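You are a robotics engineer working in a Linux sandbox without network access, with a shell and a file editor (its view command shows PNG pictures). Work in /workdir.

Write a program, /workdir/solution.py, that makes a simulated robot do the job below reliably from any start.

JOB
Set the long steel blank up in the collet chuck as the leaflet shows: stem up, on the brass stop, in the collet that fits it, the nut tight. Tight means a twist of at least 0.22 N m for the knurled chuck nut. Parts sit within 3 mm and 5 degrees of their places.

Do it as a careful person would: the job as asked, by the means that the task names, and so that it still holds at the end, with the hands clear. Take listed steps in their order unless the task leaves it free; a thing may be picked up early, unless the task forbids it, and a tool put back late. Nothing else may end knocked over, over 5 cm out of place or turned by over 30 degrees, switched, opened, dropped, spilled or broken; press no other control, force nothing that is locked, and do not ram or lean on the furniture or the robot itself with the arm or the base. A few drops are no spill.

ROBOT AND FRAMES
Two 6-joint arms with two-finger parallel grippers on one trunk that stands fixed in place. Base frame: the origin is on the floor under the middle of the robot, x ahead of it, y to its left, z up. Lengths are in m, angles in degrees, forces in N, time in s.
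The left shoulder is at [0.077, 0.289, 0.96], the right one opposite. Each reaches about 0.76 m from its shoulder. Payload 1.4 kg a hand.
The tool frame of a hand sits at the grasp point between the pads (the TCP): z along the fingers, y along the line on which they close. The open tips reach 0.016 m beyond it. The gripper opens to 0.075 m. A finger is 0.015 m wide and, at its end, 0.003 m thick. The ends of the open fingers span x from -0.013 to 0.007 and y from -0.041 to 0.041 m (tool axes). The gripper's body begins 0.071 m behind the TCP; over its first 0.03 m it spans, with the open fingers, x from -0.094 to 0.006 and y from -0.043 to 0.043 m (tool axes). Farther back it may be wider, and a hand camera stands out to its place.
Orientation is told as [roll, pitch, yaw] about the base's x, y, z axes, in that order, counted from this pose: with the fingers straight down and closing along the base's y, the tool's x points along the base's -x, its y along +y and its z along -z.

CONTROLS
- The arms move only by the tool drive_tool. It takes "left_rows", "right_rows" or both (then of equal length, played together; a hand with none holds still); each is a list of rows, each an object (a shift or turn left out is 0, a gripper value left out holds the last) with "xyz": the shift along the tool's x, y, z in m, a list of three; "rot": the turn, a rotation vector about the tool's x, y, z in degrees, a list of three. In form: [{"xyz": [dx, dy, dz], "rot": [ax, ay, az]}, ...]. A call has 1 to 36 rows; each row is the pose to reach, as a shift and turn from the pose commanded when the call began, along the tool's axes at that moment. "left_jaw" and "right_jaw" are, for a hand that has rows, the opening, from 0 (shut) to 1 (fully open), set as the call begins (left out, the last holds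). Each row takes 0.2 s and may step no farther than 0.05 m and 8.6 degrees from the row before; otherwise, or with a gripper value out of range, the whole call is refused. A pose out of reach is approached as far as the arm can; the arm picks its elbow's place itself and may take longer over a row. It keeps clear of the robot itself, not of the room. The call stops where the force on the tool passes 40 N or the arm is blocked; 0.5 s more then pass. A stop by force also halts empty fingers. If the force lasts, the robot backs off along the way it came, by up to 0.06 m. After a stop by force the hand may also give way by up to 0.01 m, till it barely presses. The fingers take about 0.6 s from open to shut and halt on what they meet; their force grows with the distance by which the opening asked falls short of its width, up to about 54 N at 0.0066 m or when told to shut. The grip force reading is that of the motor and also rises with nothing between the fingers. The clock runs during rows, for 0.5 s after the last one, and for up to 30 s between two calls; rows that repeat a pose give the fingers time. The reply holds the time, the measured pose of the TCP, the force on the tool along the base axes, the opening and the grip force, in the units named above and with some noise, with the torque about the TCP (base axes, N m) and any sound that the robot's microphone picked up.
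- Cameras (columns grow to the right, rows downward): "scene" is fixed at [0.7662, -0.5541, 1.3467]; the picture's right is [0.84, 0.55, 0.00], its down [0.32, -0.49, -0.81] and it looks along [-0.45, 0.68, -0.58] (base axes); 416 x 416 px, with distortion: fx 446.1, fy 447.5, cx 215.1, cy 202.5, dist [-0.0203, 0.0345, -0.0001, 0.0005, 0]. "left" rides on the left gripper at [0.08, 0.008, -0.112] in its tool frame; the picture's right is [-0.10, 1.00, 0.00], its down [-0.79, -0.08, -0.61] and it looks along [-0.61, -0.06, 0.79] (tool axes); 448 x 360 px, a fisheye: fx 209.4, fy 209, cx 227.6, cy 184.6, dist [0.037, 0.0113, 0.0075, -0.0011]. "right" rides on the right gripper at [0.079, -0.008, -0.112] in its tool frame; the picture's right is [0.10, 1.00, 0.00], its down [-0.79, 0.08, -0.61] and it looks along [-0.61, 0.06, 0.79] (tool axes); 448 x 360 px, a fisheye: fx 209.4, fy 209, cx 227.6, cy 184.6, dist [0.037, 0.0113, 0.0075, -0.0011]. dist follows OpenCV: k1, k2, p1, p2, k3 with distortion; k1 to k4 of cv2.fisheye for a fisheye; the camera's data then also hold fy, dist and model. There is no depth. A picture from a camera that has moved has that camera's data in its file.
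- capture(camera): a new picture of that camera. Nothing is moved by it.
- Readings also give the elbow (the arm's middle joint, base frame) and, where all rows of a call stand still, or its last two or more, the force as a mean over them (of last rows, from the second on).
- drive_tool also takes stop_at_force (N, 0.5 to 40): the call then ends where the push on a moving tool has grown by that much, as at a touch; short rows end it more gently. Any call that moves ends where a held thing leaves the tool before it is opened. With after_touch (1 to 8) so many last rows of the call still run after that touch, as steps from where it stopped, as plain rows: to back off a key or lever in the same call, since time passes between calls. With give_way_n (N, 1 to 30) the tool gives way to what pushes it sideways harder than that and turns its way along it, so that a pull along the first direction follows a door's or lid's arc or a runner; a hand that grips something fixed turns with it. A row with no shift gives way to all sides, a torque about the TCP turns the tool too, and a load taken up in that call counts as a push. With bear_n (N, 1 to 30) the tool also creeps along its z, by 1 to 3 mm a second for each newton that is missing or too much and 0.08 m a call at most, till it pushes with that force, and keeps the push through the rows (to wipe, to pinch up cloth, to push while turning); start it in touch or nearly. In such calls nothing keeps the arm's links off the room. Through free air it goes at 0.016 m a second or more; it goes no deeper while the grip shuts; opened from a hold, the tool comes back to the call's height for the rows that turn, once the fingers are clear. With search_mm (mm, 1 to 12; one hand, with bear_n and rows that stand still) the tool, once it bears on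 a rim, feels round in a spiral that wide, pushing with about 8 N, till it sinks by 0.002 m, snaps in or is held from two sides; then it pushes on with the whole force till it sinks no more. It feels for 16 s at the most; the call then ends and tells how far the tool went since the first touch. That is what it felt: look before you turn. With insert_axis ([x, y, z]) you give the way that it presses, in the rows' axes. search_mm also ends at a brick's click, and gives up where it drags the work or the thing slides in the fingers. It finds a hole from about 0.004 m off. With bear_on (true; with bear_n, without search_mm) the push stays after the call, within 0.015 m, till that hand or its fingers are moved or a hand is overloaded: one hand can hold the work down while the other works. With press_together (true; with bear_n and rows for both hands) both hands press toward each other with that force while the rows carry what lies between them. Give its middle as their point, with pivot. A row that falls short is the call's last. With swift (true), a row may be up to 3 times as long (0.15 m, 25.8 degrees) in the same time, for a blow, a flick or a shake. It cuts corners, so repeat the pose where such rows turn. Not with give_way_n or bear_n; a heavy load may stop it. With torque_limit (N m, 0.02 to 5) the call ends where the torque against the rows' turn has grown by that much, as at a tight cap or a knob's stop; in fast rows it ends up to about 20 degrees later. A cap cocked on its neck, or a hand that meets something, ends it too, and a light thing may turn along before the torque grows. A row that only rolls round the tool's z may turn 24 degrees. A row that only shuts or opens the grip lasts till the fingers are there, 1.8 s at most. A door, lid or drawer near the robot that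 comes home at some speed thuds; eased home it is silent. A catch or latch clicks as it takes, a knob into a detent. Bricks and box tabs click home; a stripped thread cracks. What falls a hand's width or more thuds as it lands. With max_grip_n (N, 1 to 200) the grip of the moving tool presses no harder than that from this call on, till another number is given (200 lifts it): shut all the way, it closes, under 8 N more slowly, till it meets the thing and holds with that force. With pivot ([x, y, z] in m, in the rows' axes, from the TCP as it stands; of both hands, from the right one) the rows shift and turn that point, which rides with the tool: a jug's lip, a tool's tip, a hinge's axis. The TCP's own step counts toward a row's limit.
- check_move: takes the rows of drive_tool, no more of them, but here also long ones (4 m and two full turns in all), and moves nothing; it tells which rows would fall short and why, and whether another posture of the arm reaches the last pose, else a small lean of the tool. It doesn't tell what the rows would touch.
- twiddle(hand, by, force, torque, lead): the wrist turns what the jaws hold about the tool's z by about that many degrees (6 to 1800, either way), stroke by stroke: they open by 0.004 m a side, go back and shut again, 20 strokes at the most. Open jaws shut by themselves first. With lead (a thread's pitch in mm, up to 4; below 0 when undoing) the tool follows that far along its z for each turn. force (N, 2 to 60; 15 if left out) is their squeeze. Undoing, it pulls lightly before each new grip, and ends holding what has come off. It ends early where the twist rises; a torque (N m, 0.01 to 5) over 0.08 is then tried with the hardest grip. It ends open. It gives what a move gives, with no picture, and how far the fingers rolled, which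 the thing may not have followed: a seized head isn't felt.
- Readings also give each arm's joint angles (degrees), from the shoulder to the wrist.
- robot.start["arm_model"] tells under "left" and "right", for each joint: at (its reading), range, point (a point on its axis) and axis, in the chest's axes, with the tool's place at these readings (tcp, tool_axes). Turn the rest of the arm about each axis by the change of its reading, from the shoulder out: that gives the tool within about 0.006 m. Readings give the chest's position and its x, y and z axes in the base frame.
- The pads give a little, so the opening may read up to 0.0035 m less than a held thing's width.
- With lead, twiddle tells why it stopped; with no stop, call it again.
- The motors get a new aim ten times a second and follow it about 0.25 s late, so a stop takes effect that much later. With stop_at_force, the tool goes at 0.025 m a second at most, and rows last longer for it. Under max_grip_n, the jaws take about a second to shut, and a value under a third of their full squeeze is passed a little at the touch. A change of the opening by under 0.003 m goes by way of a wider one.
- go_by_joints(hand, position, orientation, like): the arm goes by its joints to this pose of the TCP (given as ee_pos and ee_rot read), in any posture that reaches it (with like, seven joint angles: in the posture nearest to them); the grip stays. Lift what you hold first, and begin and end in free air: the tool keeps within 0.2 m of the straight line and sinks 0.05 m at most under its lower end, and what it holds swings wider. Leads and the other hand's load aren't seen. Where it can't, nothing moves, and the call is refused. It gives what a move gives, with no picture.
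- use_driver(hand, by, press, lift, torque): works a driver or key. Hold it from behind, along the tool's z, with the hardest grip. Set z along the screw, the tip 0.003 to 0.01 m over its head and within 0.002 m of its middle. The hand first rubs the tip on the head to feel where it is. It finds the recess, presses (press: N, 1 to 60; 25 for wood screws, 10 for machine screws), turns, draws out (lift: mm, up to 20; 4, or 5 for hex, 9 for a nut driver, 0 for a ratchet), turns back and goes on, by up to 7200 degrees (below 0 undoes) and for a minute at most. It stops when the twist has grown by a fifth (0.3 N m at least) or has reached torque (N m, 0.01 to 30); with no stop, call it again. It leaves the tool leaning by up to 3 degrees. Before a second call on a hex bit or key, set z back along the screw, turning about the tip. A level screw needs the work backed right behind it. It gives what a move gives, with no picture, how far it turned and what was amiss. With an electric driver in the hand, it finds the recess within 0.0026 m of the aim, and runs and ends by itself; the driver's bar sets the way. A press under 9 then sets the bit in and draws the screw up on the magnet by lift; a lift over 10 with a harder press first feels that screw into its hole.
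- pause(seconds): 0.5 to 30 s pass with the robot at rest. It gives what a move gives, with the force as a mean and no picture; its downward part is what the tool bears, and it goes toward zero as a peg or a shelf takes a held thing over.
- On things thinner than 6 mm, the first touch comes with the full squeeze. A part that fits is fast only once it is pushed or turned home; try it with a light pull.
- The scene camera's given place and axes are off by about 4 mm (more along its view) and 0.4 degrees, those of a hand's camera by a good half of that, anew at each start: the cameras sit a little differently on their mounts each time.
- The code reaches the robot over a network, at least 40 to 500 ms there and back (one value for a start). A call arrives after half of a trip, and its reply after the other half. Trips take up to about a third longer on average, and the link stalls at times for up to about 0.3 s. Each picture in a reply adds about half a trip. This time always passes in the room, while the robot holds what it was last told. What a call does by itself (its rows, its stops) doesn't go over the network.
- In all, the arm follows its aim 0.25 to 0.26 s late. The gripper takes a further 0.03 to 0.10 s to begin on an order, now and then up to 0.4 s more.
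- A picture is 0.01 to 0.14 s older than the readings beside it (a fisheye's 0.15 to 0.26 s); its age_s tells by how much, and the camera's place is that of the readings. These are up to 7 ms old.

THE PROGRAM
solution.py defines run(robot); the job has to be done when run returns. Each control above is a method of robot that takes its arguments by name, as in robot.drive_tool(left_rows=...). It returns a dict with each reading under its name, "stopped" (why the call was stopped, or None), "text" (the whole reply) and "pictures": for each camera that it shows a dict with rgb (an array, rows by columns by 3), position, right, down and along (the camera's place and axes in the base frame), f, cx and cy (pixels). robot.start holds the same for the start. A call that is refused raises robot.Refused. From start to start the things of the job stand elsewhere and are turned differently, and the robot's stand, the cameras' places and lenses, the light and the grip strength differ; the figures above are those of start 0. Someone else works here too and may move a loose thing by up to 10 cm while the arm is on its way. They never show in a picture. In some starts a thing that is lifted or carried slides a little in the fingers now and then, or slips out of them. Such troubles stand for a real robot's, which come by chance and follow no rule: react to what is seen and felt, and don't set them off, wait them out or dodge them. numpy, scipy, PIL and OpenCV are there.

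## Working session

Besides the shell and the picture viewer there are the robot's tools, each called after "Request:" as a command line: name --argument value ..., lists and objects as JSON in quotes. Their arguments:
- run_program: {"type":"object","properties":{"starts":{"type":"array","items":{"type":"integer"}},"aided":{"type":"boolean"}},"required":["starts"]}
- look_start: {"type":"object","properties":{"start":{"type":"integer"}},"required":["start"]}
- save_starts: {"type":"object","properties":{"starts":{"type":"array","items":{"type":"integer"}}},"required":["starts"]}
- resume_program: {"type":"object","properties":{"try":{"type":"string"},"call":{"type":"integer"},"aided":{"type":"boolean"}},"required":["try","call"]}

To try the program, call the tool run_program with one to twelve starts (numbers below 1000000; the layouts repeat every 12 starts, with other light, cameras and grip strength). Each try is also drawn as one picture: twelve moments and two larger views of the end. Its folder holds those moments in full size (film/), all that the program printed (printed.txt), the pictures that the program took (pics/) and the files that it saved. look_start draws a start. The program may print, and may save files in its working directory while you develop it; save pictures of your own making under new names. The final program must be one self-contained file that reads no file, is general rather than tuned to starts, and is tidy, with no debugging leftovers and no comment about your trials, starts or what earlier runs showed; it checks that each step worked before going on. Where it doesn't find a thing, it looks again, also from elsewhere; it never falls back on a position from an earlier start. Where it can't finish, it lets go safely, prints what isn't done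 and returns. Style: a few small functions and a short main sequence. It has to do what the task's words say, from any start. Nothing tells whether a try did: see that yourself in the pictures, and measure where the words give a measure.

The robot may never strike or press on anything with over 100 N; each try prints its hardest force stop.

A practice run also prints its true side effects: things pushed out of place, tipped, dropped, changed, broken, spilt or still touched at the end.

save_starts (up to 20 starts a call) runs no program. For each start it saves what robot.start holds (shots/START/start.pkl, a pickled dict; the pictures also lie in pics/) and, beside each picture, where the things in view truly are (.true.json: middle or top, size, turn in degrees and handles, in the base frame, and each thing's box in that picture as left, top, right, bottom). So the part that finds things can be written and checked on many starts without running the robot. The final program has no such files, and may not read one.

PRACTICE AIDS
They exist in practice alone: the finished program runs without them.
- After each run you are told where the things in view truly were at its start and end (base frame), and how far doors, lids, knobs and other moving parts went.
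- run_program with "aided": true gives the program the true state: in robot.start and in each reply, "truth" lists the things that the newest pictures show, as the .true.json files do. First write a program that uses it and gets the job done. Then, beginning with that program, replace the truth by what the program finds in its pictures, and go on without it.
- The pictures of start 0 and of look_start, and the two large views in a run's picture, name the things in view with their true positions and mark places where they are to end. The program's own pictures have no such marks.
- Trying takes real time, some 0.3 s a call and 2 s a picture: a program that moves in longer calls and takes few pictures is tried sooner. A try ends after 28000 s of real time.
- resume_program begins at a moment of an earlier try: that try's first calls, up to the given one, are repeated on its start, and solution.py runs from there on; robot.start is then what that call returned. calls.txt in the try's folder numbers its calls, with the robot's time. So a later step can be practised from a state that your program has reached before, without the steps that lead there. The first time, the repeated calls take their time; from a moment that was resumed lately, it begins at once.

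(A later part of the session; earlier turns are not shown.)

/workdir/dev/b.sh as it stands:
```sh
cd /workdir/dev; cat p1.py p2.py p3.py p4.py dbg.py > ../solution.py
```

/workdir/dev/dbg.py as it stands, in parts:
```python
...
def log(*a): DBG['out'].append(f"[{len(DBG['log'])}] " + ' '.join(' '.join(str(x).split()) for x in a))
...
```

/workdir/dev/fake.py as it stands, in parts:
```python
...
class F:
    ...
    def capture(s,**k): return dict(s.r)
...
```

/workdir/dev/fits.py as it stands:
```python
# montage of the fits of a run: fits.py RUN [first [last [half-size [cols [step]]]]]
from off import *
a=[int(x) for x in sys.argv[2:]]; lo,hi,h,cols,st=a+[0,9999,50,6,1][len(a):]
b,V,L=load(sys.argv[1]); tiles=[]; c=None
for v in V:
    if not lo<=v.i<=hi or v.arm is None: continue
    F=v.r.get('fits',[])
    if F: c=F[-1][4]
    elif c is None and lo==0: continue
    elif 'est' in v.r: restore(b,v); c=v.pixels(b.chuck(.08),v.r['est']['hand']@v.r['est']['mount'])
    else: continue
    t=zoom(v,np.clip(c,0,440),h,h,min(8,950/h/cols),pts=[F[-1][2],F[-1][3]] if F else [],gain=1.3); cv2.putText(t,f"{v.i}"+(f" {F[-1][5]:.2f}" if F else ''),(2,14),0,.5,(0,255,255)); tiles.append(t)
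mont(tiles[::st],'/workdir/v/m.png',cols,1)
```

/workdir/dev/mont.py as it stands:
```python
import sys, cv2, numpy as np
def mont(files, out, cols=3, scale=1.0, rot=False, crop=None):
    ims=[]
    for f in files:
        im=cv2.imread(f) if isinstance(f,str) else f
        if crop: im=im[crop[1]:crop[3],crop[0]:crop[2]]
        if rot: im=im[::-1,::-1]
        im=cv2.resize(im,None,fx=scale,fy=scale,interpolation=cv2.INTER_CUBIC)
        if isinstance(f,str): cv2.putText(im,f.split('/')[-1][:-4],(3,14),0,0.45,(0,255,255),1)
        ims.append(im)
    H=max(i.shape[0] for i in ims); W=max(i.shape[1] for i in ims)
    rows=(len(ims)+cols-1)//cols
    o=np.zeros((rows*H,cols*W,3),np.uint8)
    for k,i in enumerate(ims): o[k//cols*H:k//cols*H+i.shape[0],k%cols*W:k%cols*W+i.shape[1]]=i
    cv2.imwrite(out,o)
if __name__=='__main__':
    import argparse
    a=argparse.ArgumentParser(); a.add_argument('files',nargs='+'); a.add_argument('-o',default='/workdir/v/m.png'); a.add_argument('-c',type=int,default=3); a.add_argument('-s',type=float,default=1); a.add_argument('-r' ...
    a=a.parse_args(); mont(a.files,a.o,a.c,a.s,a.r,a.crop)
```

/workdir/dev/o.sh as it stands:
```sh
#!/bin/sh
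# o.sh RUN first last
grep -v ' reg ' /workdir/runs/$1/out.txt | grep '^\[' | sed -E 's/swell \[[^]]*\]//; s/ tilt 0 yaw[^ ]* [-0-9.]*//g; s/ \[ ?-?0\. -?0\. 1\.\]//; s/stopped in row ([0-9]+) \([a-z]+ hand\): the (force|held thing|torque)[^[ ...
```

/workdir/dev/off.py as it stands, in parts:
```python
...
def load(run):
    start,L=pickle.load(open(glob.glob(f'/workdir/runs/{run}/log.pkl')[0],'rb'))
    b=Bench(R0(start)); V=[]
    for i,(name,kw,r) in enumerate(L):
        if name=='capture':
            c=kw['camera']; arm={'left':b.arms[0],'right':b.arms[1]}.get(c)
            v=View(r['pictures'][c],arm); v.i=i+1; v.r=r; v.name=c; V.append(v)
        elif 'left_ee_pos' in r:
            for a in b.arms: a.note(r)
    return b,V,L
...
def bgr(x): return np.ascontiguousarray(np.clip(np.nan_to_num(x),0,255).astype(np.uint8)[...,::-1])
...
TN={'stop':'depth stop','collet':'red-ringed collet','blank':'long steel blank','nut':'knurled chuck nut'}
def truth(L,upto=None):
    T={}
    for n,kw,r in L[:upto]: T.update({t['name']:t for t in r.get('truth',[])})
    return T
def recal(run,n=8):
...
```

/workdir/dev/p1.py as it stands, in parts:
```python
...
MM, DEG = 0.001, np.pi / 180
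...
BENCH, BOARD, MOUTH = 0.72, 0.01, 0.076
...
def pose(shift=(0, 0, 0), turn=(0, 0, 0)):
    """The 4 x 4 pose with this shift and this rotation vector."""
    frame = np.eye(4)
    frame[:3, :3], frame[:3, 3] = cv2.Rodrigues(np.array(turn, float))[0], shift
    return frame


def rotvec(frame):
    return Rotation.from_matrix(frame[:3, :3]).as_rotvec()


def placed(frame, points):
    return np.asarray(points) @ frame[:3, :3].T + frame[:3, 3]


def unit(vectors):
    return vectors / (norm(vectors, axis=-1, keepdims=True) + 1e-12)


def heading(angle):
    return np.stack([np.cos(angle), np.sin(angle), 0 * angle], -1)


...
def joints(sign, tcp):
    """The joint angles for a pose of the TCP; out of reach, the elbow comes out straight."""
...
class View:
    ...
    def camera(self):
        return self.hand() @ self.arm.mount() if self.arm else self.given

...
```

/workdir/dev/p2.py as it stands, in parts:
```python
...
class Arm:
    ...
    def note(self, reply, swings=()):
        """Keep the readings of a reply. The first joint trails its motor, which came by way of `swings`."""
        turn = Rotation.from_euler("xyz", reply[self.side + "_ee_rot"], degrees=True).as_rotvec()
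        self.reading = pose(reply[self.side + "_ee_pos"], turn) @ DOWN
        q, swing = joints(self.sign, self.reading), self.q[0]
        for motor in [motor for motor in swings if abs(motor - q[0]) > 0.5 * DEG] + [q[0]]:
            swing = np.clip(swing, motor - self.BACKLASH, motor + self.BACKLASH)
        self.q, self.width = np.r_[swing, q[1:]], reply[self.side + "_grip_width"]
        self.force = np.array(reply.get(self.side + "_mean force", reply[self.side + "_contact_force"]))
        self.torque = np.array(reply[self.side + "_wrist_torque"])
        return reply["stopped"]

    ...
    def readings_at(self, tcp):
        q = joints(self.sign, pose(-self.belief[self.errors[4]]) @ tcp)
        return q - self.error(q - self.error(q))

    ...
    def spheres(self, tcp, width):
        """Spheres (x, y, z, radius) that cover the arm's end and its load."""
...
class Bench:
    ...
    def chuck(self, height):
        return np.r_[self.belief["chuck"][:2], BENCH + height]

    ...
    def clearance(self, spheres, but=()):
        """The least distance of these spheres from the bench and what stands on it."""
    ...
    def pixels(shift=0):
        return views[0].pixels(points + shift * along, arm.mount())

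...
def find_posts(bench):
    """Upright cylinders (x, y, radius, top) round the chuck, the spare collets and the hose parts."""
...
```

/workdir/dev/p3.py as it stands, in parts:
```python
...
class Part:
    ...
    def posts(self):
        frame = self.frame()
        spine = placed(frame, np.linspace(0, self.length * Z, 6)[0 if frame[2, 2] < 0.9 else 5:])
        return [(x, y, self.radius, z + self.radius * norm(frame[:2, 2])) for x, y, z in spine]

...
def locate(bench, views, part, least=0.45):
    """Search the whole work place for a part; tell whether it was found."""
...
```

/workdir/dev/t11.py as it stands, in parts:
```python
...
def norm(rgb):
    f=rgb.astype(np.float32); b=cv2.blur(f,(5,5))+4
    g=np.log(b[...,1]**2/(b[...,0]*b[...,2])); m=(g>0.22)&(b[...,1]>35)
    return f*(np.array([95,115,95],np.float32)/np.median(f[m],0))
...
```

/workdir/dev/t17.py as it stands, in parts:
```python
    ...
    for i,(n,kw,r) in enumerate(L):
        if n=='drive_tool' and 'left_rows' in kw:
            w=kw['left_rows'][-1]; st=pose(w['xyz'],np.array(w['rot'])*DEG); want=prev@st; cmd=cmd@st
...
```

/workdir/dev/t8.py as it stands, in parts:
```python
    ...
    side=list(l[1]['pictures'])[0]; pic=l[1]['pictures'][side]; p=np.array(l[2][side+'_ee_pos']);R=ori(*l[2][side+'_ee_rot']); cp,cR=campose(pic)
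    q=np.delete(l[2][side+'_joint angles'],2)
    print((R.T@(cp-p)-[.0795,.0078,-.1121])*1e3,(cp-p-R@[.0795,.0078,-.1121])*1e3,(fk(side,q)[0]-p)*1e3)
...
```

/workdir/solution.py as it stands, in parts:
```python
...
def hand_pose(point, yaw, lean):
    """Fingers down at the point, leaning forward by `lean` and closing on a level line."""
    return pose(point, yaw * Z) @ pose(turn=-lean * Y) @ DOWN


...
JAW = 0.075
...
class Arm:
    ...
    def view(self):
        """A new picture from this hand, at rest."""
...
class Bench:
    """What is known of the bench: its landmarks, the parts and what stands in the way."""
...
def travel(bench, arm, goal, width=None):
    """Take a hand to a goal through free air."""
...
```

Request:
run_program --starts '[0,3,4,9]' --aided true

```text
start 0: the program ran to its end; ended at 298 s after 140 calls; force stops 0; side effects: cc stop is still touched; picture: runs/017_start0/film.png
truly, at the start (base frame, m): depth stop middle [0.583, -0.093, 0.735], turned 144.0 degrees; red-ringed collet middle [0.455, 0.123, 0.738], turned -141.0 degrees; long steel blank middle [0.579, -0.004, 0.772], turned -38.0 degrees; knurled chuck nut middle [0.489, 0.046, 0.733], turned 11.0 degrees; yellow-ringed collet middle [0.277, 0.117, 0.748], turned -45.0 degrees; blue-ringed collet middle [0.364, 0.204, 0.748], turned -45.0 degrees; collet board middle [0.32, 0.16, 0.729], turned -45.0 degrees; collet chuck leaflet middle [0.606, 0.169, 0.867], turned -42.0 degrees; chuck parts board middle [0.538, -0.055, 0.732], turned -38.0 degrees; round nozzle middle [0.574, -0.185, 0.746], turned -45.0 degrees; coolant valve fitting middle [0.634, -0.125, 0.759], turned -45.0 degrees; two-way branch middle [0.625, -0.236, 0.752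], turned -45.0 degrees; hose board middle [0.631, -0.179, 0.73], turned -45.0 degrees
truly, at the end (base frame, m): depth stop middle [0.395, 0.01, 0.797], turned 95.0 degrees; red-ringed collet middle [0.455, 0.123, 0.738], turned -141.0 degrees; long steel blank middle [0.579, -0.004, 0.772], turned -38.0 degrees; knurled chuck nut middle [0.489, 0.046, 0.733], turned 11.0 degrees; yellow-ringed collet middle [0.277, 0.117, 0.748], turned -45.0 degrees; chuck parts board middle [0.538, -0.055, 0.732], turned -38.0 degrees; collet board middle [0.32, 0.16, 0.729], turned -45.0 degrees; blue-ringed collet middle [0.364, 0.204, 0.748], turned -45.0 degrees; collet chuck leaflet middle [0.605, 0.171, 0.867], turned -43.0 degrees; round nozzle middle [0.574, -0.185, 0.746], turned -45.0 degrees; coolant valve fitting middle [0.634, -0.125, 0.759], turned -45.0 degrees; hose board middle [0.631, -0.179, 0.73], turned -45.0 degrees; two-way branch middle [0.625, -0.236, 0.752], turned -45.0 degrees; short hose piece middle [0.689, -0.173, 0.751], turned -45.0 degrees
the stop is not where it was
the fingers did not get the stop
the fingers did not get the stop
CRASH AttributeError("'tuple' object has no attribute 'tcp'")

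start 3: the program ran to its end; ended at 233 s after 133 calls; force stops 0; side effects: cc stop is still touched; picture: runs/017_start3/film.png
truly, at the start (base frame, m): depth stop middle [0.69, -0.039, 0.735], turned 109.0 degrees; red-ringed collet middle [0.408, 0.145, 0.738], turned -157.0 degrees; long steel blank middle [0.593, -0.019, 0.772], turned -45.0 degrees; knurled chuck nut middle [0.503, 0.086, 0.733], turned 49.0 degrees; blue-ringed collet middle [0.364, 0.204, 0.748], turned -45.0 degrees; yellow-ringed collet middle [0.277, 0.117, 0.748], turned -45.0 degrees; collet board middle [0.32, 0.16, 0.729], turned -45.0 degrees; collet chuck leaflet middle [0.608, 0.178, 0.867], turned -47.0 degrees; chuck parts board middle [0.547, -0.066, 0.732], turned -45.0 degrees
truly, at the end (base frame, m): depth stop middle [0.396, 0.011, 0.799], turned 129.0 degrees; red-ringed collet middle [0.408, 0.145, 0.738], turned -157.0 degrees; long steel blank middle [0.559, 0.001, 0.773], turned -31.0 degrees; knurled chuck nut middle [0.503, 0.086, 0.733], turned 49.0 degrees; yellow-ringed collet middle [0.277, 0.117, 0.748], turned -45.0 degrees; chuck parts board middle [0.526, -0.055, 0.732], turned -35.0 degrees; collet board middle [0.32, 0.16, 0.729], turned -45.0 degrees; blue-ringed collet middle [0.364, 0.204, 0.748], turned -45.0 degrees; collet chuck leaflet middle [0.608, 0.178, 0.867], turned -47.0 degrees; round nozzle middle [0.574, -0.185, 0.746], turned -45.0 degrees; coolant valve fitting middle [0.634, -0.125, 0.759], turned -45.0 degrees; hose board middle [0.631, -0.179, 0.73], turned -45.0 degrees; two-way branch middle [0.625, -0.236, 0.752], turned -45.0 degrees; short hose piece middle [0.689, -0.173, 0.751], turned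 -45.0 degrees
the fingers did not get the stop
the fingers did not get the stop
CRASH AttributeError("'tuple' object has no attribute 'tcp'")

start 4: the program ran to its end; ended at 83 s after 54 calls; force stops 0; side effects: cc stop is still touched; picture: runs/017_start4/film.png
truly, at the start (base frame, m): depth stop middle [0.571, 0.103, 0.735], turned 8.0 degrees; red-ringed collet middle [0.568, 0.183, 0.738], turned 120.0 degrees; long steel blank middle [0.624, -0.027, 0.772], turned -106.0 degrees; knurled chuck nut middle [0.433, 0.183, 0.738], turned 116.0 degrees; round nozzle middle [0.475, -0.137, 0.746], turned -90.0 degrees; two-way branch middle [0.475, -0.209, 0.752], turned -90.0 degrees; hose board middle [0.52, -0.173, 0.73], turned -90.0 degrees; coolant valve fitting middle [0.56, -0.137, 0.759], turned -90.0 degrees; chuck parts board middle [0.561, -0.009, 0.732], turned -106.0 degrees; short hose piece middle [0.565, -0.209, 0.751], turned -90.0 degrees; yellow-ringed collet middle [0.478, 0.287, 0.748], turned -90.0 degrees
truly, at the end (base frame, m): depth stop middle [0.486, 0.126, 0.8], turned 8.0 degrees; red-ringed collet middle [0.568, 0.183, 0.738], turned 120.0 degrees; long steel blank middle [0.624, -0.027, 0.772], turned -106.0 degrees; knurled chuck nut middle [0.433, 0.183, 0.738], turned 116.0 degrees; yellow-ringed collet middle [0.478, 0.287, 0.748], turned -90.0 degrees; chuck parts board middle [0.561, -0.009, 0.732], turned -106.0 degrees; collet board middle [0.54, 0.287, 0.729], turned -90.0 degrees; blue-ringed collet middle [0.602, 0.287, 0.748], turned -90.0 degrees; collet chuck leaflet middle [0.764, 0.122, 0.867], turned -87.0 degrees; round nozzle middle [0.475, -0.137, 0.746], turned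 -90.0 degrees; coolant valve fitting middle [0.56, -0.137, 0.759], turned -90.0 degrees; hose board middle [0.52, -0.173, 0.73], turned -90.0 degrees; two-way branch middle [0.475, -0.209, 0.752], turned -90.0 degrees; short hose piece middle [0.565, -0.209, 0.751], turned -90.0 degrees
CRASH AttributeError("'tuple' object has no attribute 'tcp'")

start 9: the program ran to its end; ended at 97 s after 55 calls; force stops 0; side effects: cc stop is still touched; picture: runs/017_start9/film.png
truly, at the start (base frame, m): depth stop middle [0.494, 0.047, 0.735], turned -75.0 degrees; red-ringed collet middle [0.395, 0.13, 0.738], turned 58.0 degrees; long steel blank middle [0.587, 0.038, 0.772], turned -43.0 degrees; knurled chuck nut middle [0.685, -0.032, 0.733], turned 93.0 degrees; yellow-ringed collet middle [0.277, 0.117, 0.748], turned -45.0 degrees; blue-ringed collet middle [0.364, 0.204, 0.748], turned -45.0 degrees; collet board middle [0.32, 0.16, 0.729], turned -45.0 degrees; collet chuck leaflet middle [0.598, 0.213, 0.867], turned -44.0 degrees; round nozzle middle [0.574, -0.185, 0.746], turned -45.0 degrees; chuck parts board middle [0.542, -0.01, 0.732], turned -43.0 degrees; coolant valve fitting middle [0.634, -0.125, 0.759], turned -45.0 degrees; two-way branch middle [0.625, -0.236, 0.752], turned -45.0 degrees; hose board middle [0.631, -0.179, 0.73], turned -45.0 degrees; short hose piece middle [0.689, -0.173, 0.751], turned -45.0 degrees
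truly, at the end (base frame, m): depth stop middle [0.396, 0.008, 0.801], turned -36.0 degrees; red-ringed collet middle [0.395, 0.13, 0.738], turned 58.0 degrees; long steel blank middle [0.587, 0.038, 0.772], turned -43.0 degrees; knurled chuck nut middle [0.685, -0.032, 0.733], turned 93.0 degrees; yellow-ringed collet middle [0.277, 0.117, 0.748], turned -45.0 degrees; chuck parts board middle [0.542, -0.01, 0.732], turned -43.0 degrees; collet board middle [0.32, 0.16, 0.729], turned -45.0 degrees; blue-ringed collet middle [0.364, 0.204, 0.748], turned -45.0 degrees; round nozzle middle [0.574, -0.185, 0.746], turned -45.0 degrees; collet chuck leaflet middle [0.598, 0.213, 0.867], turned -44.0 degrees; coolant valve fitting middle [0.634, -0.125, 0.759], turned -45.0 degrees; hose board middle [0.631, -0.179, 0.73], turned -45.0 degrees; two-way branch middle [0.625, -0.236, 0.752], turned -45.0 degrees; short hose piece middle [0.689, -0.173, 0.751], turned -45.0 degrees
CRASH AttributeError("'tuple' object has no attribute 'tcp'")
```

```bash
cd /workdir; dev/o.sh 017_start0 32 85 | grep -v 'conform\|like' | awk -F'[][]' '{c[$2]++; if (c[$2]<=3) print}' | sed 's/ stop:\[.*//' ; echo; dev/o.sh 017_start3 32 100 | grep -v 'conform\|like' | awk -F'[][]' '{c[$2]++; if (c[$2]<=3) print}' | sed 's/ stop:\[.*//'; python dev/fits.py 017_start3 56 76 110 4
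```

```text
[64] LOST the stop is not where it was
[75] spot collet 0.83 [463.2 105.2 720. ] collet:[455. 123. 738.]
[75] fit collet 0.93 mid [465.3 107.7 738.7] d [ 2.2 3.1 0.7 -2.8 0.9]  collet:[455. 123. 738.]
[75] fit collet 0.75 mid [465.7 111.1 735.3] d [ 2.6 6.3 -2.7 -2. 0.7]  collet:[455. 123. 738.]
[78] fit stop 0.91 mid [ 572. -133.7 733.9] d [ 0.9 -0.6 -1.1 0. 0.3] 
[79] ! drive_tool STOP(3 force) 
[81] fit stop 0.84 mid [ 571.7 -134.3 734.5] d [ 0.6 -1.2 -0.5 0. 0.2] 
[82] ! drive_tool STOP(5 force) 
[84] fit stop 0.83 mid [ 571.8 -134.4 734.6] d [ 0.7 -1.3 -0.4 0. 0.2] 
[84] miss [ 0.38 0.8 -27.5 ]
[85] ! drive_tool STOP(8 force) 
[85] width 35.1

[60] fit stop 1.0 mid [689.9 -35.5 731.5] d [-8.3 2.9 -3.5 0. -0. ] 
[61] ! drive_tool STOP(2 force) 
[63] fit stop 0.93 mid [687.8 -37.7 732.7] d [-10.4 0.7 -2.3 0. -0. ] 
[64] ! drive_tool STOP(2 force) 
[66] fit stop 0.93 mid [687.2 -38. 732.9] d [-11. 0.4 -2.1 0. -0. ] 
[66] miss [ 8.42 7.55 -37.13]
[67] ! drive_tool STOP(2 force) 
[67] width 35.1
[68] LOST the fingers did not get the stop
[79] spot collet 0.37 [ 631.5 -242.1 720. ] collet:[408. 145. 738.]
[79] spot blank 0.75 [596.7 -17.7 730. ] blank:[593. -19. 772.]
[79] fit blank 0.7 mid [596.6 -17. 769.7] d [-0. 0.7 -2.8 -0.1 0.5]  blank:[593. -19. 772.]
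[82] fit stop 1.0 mid [690.7 -37.3 731.1] d [ 2.2 1.8 -3.9 0.1 -0.1] 
[83] ! drive_tool STOP(6 force) 
[85] fit stop 0.8 mid [687.3 -38.2 732.8] d [-1.2 0.9 -2.2 0. -0. ] 
[86] ! drive_tool STOP(5 force) 
[88] fit stop 0.77 mid [686.3 -38.7 733.3] d [-2.2 0.3 -1.7 0. -0. ] 
[88] miss [ 4.11 1.03 -4.25]
[89] ! drive_tool STOP(2 force) 
[89] width 34.7
[90] LOST the fingers did not get the stop
```

View /workdir/runs/017_start3/film.png

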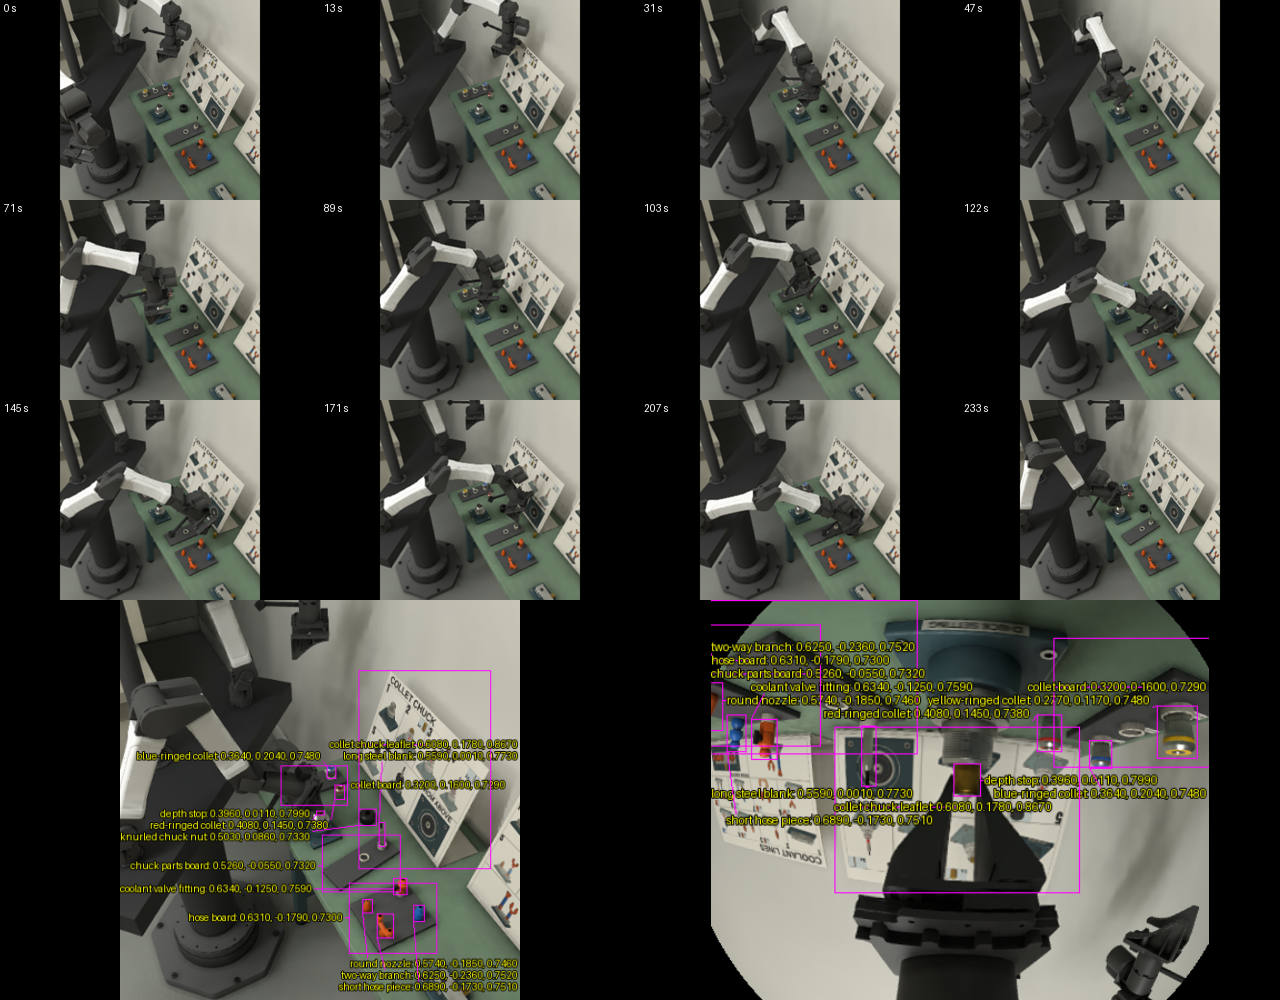

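```bash
cd /workdir; cat > dev/moved.py <<'E'
# moved.py RUN : force stops and things that moved
from off import *
for run in sys.argv[1:]:
    start,L=pickle.load(open(f'/workdir/runs/{run}/log.pkl','rb')); T={t['name']:t for t in start['truth']}; print(run)
    for i,(n,kw,r) in enumerate(L):
        if r['stopped']:
            s='left' if 'left_rows' in kw else 'right'
            print(' ',i+1,s,r['stopped'][8:60],r[s+'_contact_force'],r[s+'_joint angles'] if 0 else '',r[s+'_ee_pos'])
        for t in r.get('truth',[]):
            o=T.get(t['name'],t); T[t['name']]=t
            if norm(np.subtract(t['centre'],o['centre']))>.0015 and (t['name'] not in TN.values() or os.environ.get('ALL')): print(' ',i+1,'MOVED',t['name'],o['centre'],t['centre'],t['tilt'])
E
ALL=1 python dev/moved.py 017_start3 017_start0; python dev/moved.py 016_start6 016_start4; grep -h plan runs/017_start[03]/out.txt
```

```text
017_start3
  61 right in row 2 (right hand): the force on the tool changed [0.3, 0.2, -0.2]  [0.6723, -0.0552, 0.7843]
  64 right in row 2 (right hand): the force on the tool changed [3.1, 1.2, -0.7]  [0.6729, -0.0554, 0.7829]
  67 right in row 2 (right hand): the force on the tool changed [3.0, 1.0, -0.2]  [0.6727, -0.0561, 0.7814]
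  83 right in row 6 (right hand): the force on the tool changed [3.3, 1.4, -1.3]  [0.6666, -0.0524, 0.7604]
  86 right in row 5 (right hand): the force on the tool changed [3.4, 0.7, -1.1]  [0.6767, -0.0483, 0.7508]
  89 right in row 2 (right hand): the force on the tool changed [-1.5, -1.3, -0.3]  [0.6772, -0.0487, 0.7508]
  125 MOVED depth stop [0.69, -0.04, 0.735] [0.689, -0.04, 0.753] 1
  126 MOVED depth stop [0.689, -0.04, 0.753] [0.555, 0.035, 0.816] 3
  126 MOVED long steel blank [0.593, -0.019, 0.772] [0.559, 0.001, 0.773] 8
  126 MOVED chuck parts board [0.547, -0.066, 0.732] [0.526, -0.055, 0.732] 0
  127 MOVED depth stop [0.555, 0.035, 0.816] [0.392, 0.004, 0.831] 5
  130 MOVED depth stop [0.392, 0.004, 0.831] [0.394, 0.009, 0.818] 5
  133 MOVED depth stop [0.394, 0.009, 0.818] [0.396, 0.011, 0.799] 5
017_start0
  32 MOVED collet chuck leaflet [0.606, 0.169, 0.867] [0.605, 0.171, 0.867] 0
  61 MOVED depth stop [0.583, -0.093, 0.735] [0.566, -0.119, 0.735] 0
  79 right in row 3 (right hand): the force on the tool changed [1.2, 0.0, -0.4]  [0.5641, -0.115, 0.8003]
  82 right in row 5 (right hand): the force on the tool changed [5.4, 3.2, -1.6]  [0.5657, -0.1145, 0.7879]
  85 right in row 8 (right hand): the force on the tool changed [-2.8, -0.7, -0.4]  [0.5653, -0.1144, 0.7715]
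  105 right in row 2 (right hand): the force on the tool changed [3.1, 2.1, -0.8]  [0.566, -0.113, 0.7743]
  108 right in row 4 (right hand): the force on the tool changed [-0.9, 0.7, -0.9]  [0.5659, -0.1127, 0.7664]
  126 right in row 7 (right hand): the force on the tool changed [-2.0, -1.2, 0.1]  [0.5676, -0.1126, 0.7785]
  133 MOVED depth stop [0.567, -0.119, 0.735] [0.565, -0.12, 0.756] 0
  134 MOVED depth stop [0.565, -0.12, 0.756] [0.395, 0.01, 0.829] 0
  137 MOVED depth stop [0.396, 0.01, 0.829] [0.395, 0.009, 0.816] 0
  140 MOVED depth stop [0.395, 0.01, 0.816] [0.395, 0.01, 0.797] 0
016_start6
  46 MOVED collet chuck leaflet [0.565, 0.533, 0.867] [0.567, 0.534, 0.867] 0
  49 MOVED collet chuck leaflet [0.567, 0.534, 0.867] [0.569, 0.537, 0.867] 0
  153 left in row 8 (left hand): the force on the tool changed  [-0.3, -1.0, 2.7]  [0.4294, 0.2351, 0.763]
016_start4
  173 left in row 15 (left hand): the force on the tool changed [0.6, -0.2, 1.0]  [0.4871, 0.1293, 0.8476]
[31] plan stop right 25 [3.11 0.45] [ 22.48 75.24 35.48 52.49 -19.71 -49.73]
[75] plan stop right 0 [0.72 0.69] [25.74 72.4 41.31 63.23 -2.77 93.46]
[98] plan stop right 0 [0.75 0.72] [25.57 72.4 41.2 63.16 -2.48 93.56]
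[121] plan stop right 0 [0.77 0.74] [25.65 72.8 40.37 63.74 -2.62 93.56]
[28] plan stop right 50 [4.85 0.52] [22.73 81.74 35.02 12.25 -2.12 -1.76]
[79] plan stop right 50 [4.83 1.49] [21.94 81.12 37.19 13.36 -0.56 -2.28]
[104] plan stop right 50 [6.99 3.66] [21.97 80.9 39.88 8.7 -0.71 -2.8 ]
```

```bash
cd /workdir; export OMP_NUM_THREADS=1 OPENBLAS_NUM_THREADS=1; grep -h 'spot blank\|locate blank' runs/017_start3/out.txt | cut -c1-70; cat > dev/leaf.py <<'E'
from off import *
for run in sys.argv[1:]:
    b,V,L=recal(run); T=truth(L,20)['collet chuck leaflet']; arms={a.side:a for a in b.arms}
    true=pose(np.r_[T['centre'][:2],BENCH],(T['yaw']+90)*DEG*Z)@pose(-.0605*X,20*DEG*Y); e=inv(true)@b.leaflet
    cb=truth(L,20)['collet board']; ch=placed(pose(cb['centre'],cb['yaw']*DEG*Z),[.160,-.054,0]); off=np.r_[(b.chuck(0)-ch)[:2],0]; true=pose(off)@true; e=inv(true)@b.leaflet
    print(run,'leaflet err mm',(e[0,3]*1000).round(),'deg',(rotvec(e)/DEG).round(1)); out=[]
    for a in b.arms: a.note(b.robot.start)
    for i,(n,kw,r) in enumerate(L):
        for s,a in arms.items():
            if s+'_rows' in kw:
                g=[]
                for row in kw[s+'_rows']:
                    tcp=a.tcp(joints(a.sign,a.reading@pose(row['xyz'],np.array(row['rot'])*DEG))); sp=a.spheres(tcp,r[s+'_grip_width'])
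                    d=-placed(inv(true),sp[:,:3])[:,0]-sp[:,3]; d2=-placed(inv(b.leaflet),sp[:,:3])[:,0]-sp[:,3]; g.append((round(d.min()*1000),round(d2.min()*1000),int(d.argmin()),len(g),len(kw[s+'_rows'])))
                if min(g)[0]<35: out.append((i+1,s[0],*min(g)))
        if 'left_ee_pos' in r:
            for a in b.arms: a.note(r)
    print(out)
E
python dev/leaf.py 017_start0 016_start6 016_start10 016_start5
```

```text
[28] spot blank 0.77 [599.2 -20.8 730. ] [0. 0. 1.] blank:[593. -19. 7
[28] locate blank [1 1 1 0 1 0 1 0]
[79] spot blank 0.75 [596.7 -17.7 730. ] [0. 0. 1.] blank:[593. -19. 7
[79] locate blank [1 1 1 1]
[104] spot blank 0.71 [596.1 -17.9 730. ] [0. 0. 1.] blank:[593. -19. 
[104] locate blank [1 1 1 1]
017_start0 leaflet err mm 1.0 deg [ 0.3 -0.  -0.9]
[(6, 'l', 17, 22, 12, 9, 20), (32, 'l', 13, 17, 12, 18, 20), (33, 'l', 14, 19, 12, 0, 11)]
016_start6 leaflet err mm 13.0 deg [-0.  0. -0.]
[(43, 'l', 23, 36, 45, 12, 13), (46, 'l', 10, 24, 45, 6, 7), (49, 'l', 5, 18, 45, 3, 4), (52, 'l', 5, 18, 45, 0, 2), (53, 'l', 6, 19, 45, 0, 6), (54, 'l', 23, 37, 45, 0, 15)]
016_start10 leaflet err mm -3.0 deg [-0.  0. -0.]
[(55, 'l', 34, 31, 1, 8, 9), (58, 'l', 18, 16, 1, 6, 7), (61, 'l', 11, 9, 1, 3, 4), (64, 'l', 11, 9, 1, 0, 1), (67, 'l', 11, 8, 1, 1, 2), (72, 'l', 3, 0, 1, 0, 7), (81, 'l', 28, 26, 1, 14, 15), (86, 'l', 17, 14, 1, 0, 5), (95, 'l', 28, 26, 1, 14, 15), (100, 'l', 18, 15, 1, 0, 5), (109, 'l', 27, 25, 1, 14, 15), (114, 'l', 17, 14, 1, 0, 5), (120, 'l', 34, 32, 12, 0, 7), (123, 'l', 29, 27, 1, 14, 15), (128, 'l', 18, 16, 1, 0, 5), (137, 'l', 29, 26, 1, 14, 15), (142, 'l', 18, 15, 1, 0, 5), (151, 'l', 28, 26, 1, 14, 15)]
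016_start5 leaflet err mm -4.0 deg [-0.  0. -0.]
[]
```

```bash
cd /workdir; export OMP_NUM_THREADS=1 OPENBLAS_NUM_THREADS=1; cat > dev/t22.py <<'E'
from off import *
b,V,L=recal('017_start3',20); b.arm=a=b.arms[1]
for p in b.loose: locate(b,b.views[:8],p)
b.posts=find_posts(b); print(a.calibrated)
v=[v for v in V if v.i<=125 and 'est' in v.r][-1]; m,c,s=v.r['est']['belief']
for n in a.errors: b.belief.mean[b.belief.slots[n]]=m[s[n]]
a.note(L[124][2]); n,kw,r=L[125]; b.loose.pop(0)
for row in kw['right_rows']:
    tcp=a.tcp(joints(a.sign,a.reading@pose(row['xyz'],np.array(row['rot'])*DEG))); sp=a.spheres(tcp,.016)
    print((tcp[:3,3]*1000).round(),(a.readings_at(tcp)/DEG).round(),round(b.clearance(sp)*1000),round(b.clearance(sp,['blank'])*1000),round(b.clearance(sp,['blank','hoses'])*1000))
print(np.array(b.posts['hoses'])[:,:2].T.round(3)*1000)
E
python dev/t22.py
```

```text
True
[689. -32. 769.] [22. 85. 23. 23. -0. -2.] 15 32 32
[686. -26. 772.] [23. 83. 27. 22. -0. -2.] 13 32 32
[682. -20. 776.] [24. 81. 30. 20. -0. -2.] 12 32 32
[677. -14. 780.] [24. 79. 33. 19. -0. -2.] 13 33 33
[672.  -9. 783.] [25. 77. 36. 17. -0. -2.] 14 34 34
[667.  -4. 787.] [25. 75. 40. 16. -0. -2.] 14 36 36
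[661.   1. 790.] [26. 73. 43. 14. -0. -2.] 16 38 38
[655.   5. 794.] [27. 72. 46. 13. -0. -2.] 18 41 41
[648.  10. 797.] [27. 70. 50. 12. -0. -2.] 18 44 44
[641.  14. 801.] [28. 68. 53. 10. -0. -2.] 16 47 47
[634.  17. 804.] [28. 66. 56.  9. -0. -2.] 14 51 51
[626.  20. 807.] [29. 64. 59.  7. -0. -2.] 14 55 55
[618.  23. 810.] [30. 62. 63.  6. -0. -2.] 15 60 60
[610.  26. 813.] [30. 60. 66.  4. -0. -2.] 16 65 65
[601.  28. 816.] [31. 58. 69.  3. -1. -2.] 20 66 66
[592.  30. 819.] [31. 56. 73.  1. -1. -2.] 25 60 60
[583.  32. 822.] [32. 54. 76. -0. -1. -2.] 32 55 55
[573.  33. 824.] [32. 52. 79. -2. -1. -2.] 38 51 51
[563.  34. 827.] [33. 50. 82. -3. -1. -2.] 44 47 47
[553.  34. 829.] [34. 48. 86. -5. -1. -2.] 45 45 45
[[ 363.  555.  567.  579.  603.  615.  621.  627.  627.  633.  633.  639.  645.  645.  651.  657.  663.  669.  669.  681.  693.  693.  705.  717.]
 [ 205. -167. -179. -191. -215. -227. -113. -239. -227. -125. -113. -251. -131. -119. -257. -131. -269. -161. -131. -173. -179. -167. -179. -185.]]
```

```bash
cd /workdir; cat > dev/x_hand.py <<'E'

def _run(robot):
    bench = Bench(robot); l, r = bench.arms
    travel(bench, l, hand_pose([0.3, 0.2, 0.98], -75 * DEG, 45 * DEG) , JAW)
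    for yaw, lean in ((0, 0), (90, 0), (45, 0), (20, 50), (-60, 0)):
        travel(bench, r, hand_pose([0.33, 0.0, 0.9], yaw * DEG, lean * DEG) @ pose([0.04, 0, 0.1 * (lean > 0)]), JAW)
        r.view(); l.view(); robot.capture(camera='scene')
E
sh dev/b.sh; cat dev/x_hand.py >> solution.py
```

```text
(no output)
```

Request:
run_program --starts '[4]' --aided true

```text
start 4: the program ran to its end; ended at 40 s after 34 calls; force stops 0; side effects: none; picture: runs/018_start4/film.png
truly, at the start (base frame, m): depth stop middle [0.571, 0.103, 0.735], turned 8.0 degrees; red-ringed collet middle [0.568, 0.183, 0.738], turned 120.0 degrees; long steel blank middle [0.624, -0.027, 0.772], turned -106.0 degrees; knurled chuck nut middle [0.433, 0.183, 0.738], turned 116.0 degrees; round nozzle middle [0.475, -0.137, 0.746], turned -90.0 degrees; two-way branch middle [0.475, -0.209, 0.752], turned -90.0 degrees; hose board middle [0.52, -0.173, 0.73], turned -90.0 degrees; coolant valve fitting middle [0.56, -0.137, 0.759], turned -90.0 degrees; chuck parts board middle [0.561, -0.009, 0.732], turned -106.0 degrees; short hose piece middle [0.565, -0.209, 0.751], turned -90.0 degrees; yellow-ringed collet middle [0.478, 0.287, 0.748], turned -90.0 degrees
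truly, at the end (base frame, m): depth stop middle [0.571, 0.103, 0.735], turned 8.0 degrees; red-ringed collet middle [0.568, 0.183, 0.738], turned 120.0 degrees; long steel blank middle [0.624, -0.027, 0.772], turned -106.0 degrees; knurled chuck nut middle [0.433, 0.183, 0.738], turned 116.0 degrees; round nozzle middle [0.475, -0.137, 0.746], turned -90.0 degrees; chuck parts board middle [0.561, -0.009, 0.732], turned -106.0 degrees; yellow-ringed collet middle [0.478, 0.287, 0.748], turned -90.0 degrees; two-way branch middle [0.475, -0.209, 0.752], turned -90.0 degrees; coolant valve fitting middle [0.56, -0.137, 0.759], turned -90.0 degrees; hose board middle [0.52, -0.173, 0.73], turned -90.0 degrees; collet board middle [0.54, 0.287, 0.729], turned -90.0 degrees; short hose piece middle [0.565, -0.209, 0.751], turned -90.0 degrees; blue-ringed collet middle [0.602, 0.287, 0.748], turned -90.0 degrees
```

```bash
cd /workdir; sh dev/b.sh; cat > dev/t23.py <<'E'
from off import *
b,V,L=load('018_start4'); tiles=[]; a=b.arms[1]
for k in (0,1,2,3):
    r,l,s=V[3*k:3*k+3]; tcp=a.tcp(r.q); sp=a.spheres(tcp,.075); row=[]
    for v,h,sc in ((l,150,1.5),(s,90,2.5)):
        c=v.pixels(placed(tcp,[0,0,-.1])).round().astype(int)
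        im=cv2.copyMakeBorder(bgr(255*(v.lens['rgb']/255)**.6),300,300,300,300,0)[300+c[1]-h:300+c[1]+h,300+c[0]-h:300+c[0]+h]; im=cv2.resize(im,None,fx=sc,fy=sc,interpolation=cv2.INTER_CUBIC)
        for x in sp[[10,12,23,25]+list(range(26,len(sp)))]:
            d=unit(x[:3]-v.camera()[:3,3]); u=unit(np.cross(d,Z)); P=x[:3]+x[3]*heading(np.arange(0,360,20)*DEG)@np.array([u,np.cross(d,u),d])
            cv2.polylines(im,[np.int32((v.pixels(P)-c+h)*sc)],True,(0,255,255),1)
        tiles.append(im[::-1,::-1].copy() if v is l else im)
mont(tiles[::2]+tiles[1::2],'v/m.png',4)
E
python dev/t23.py
```

```text
(no output)
```

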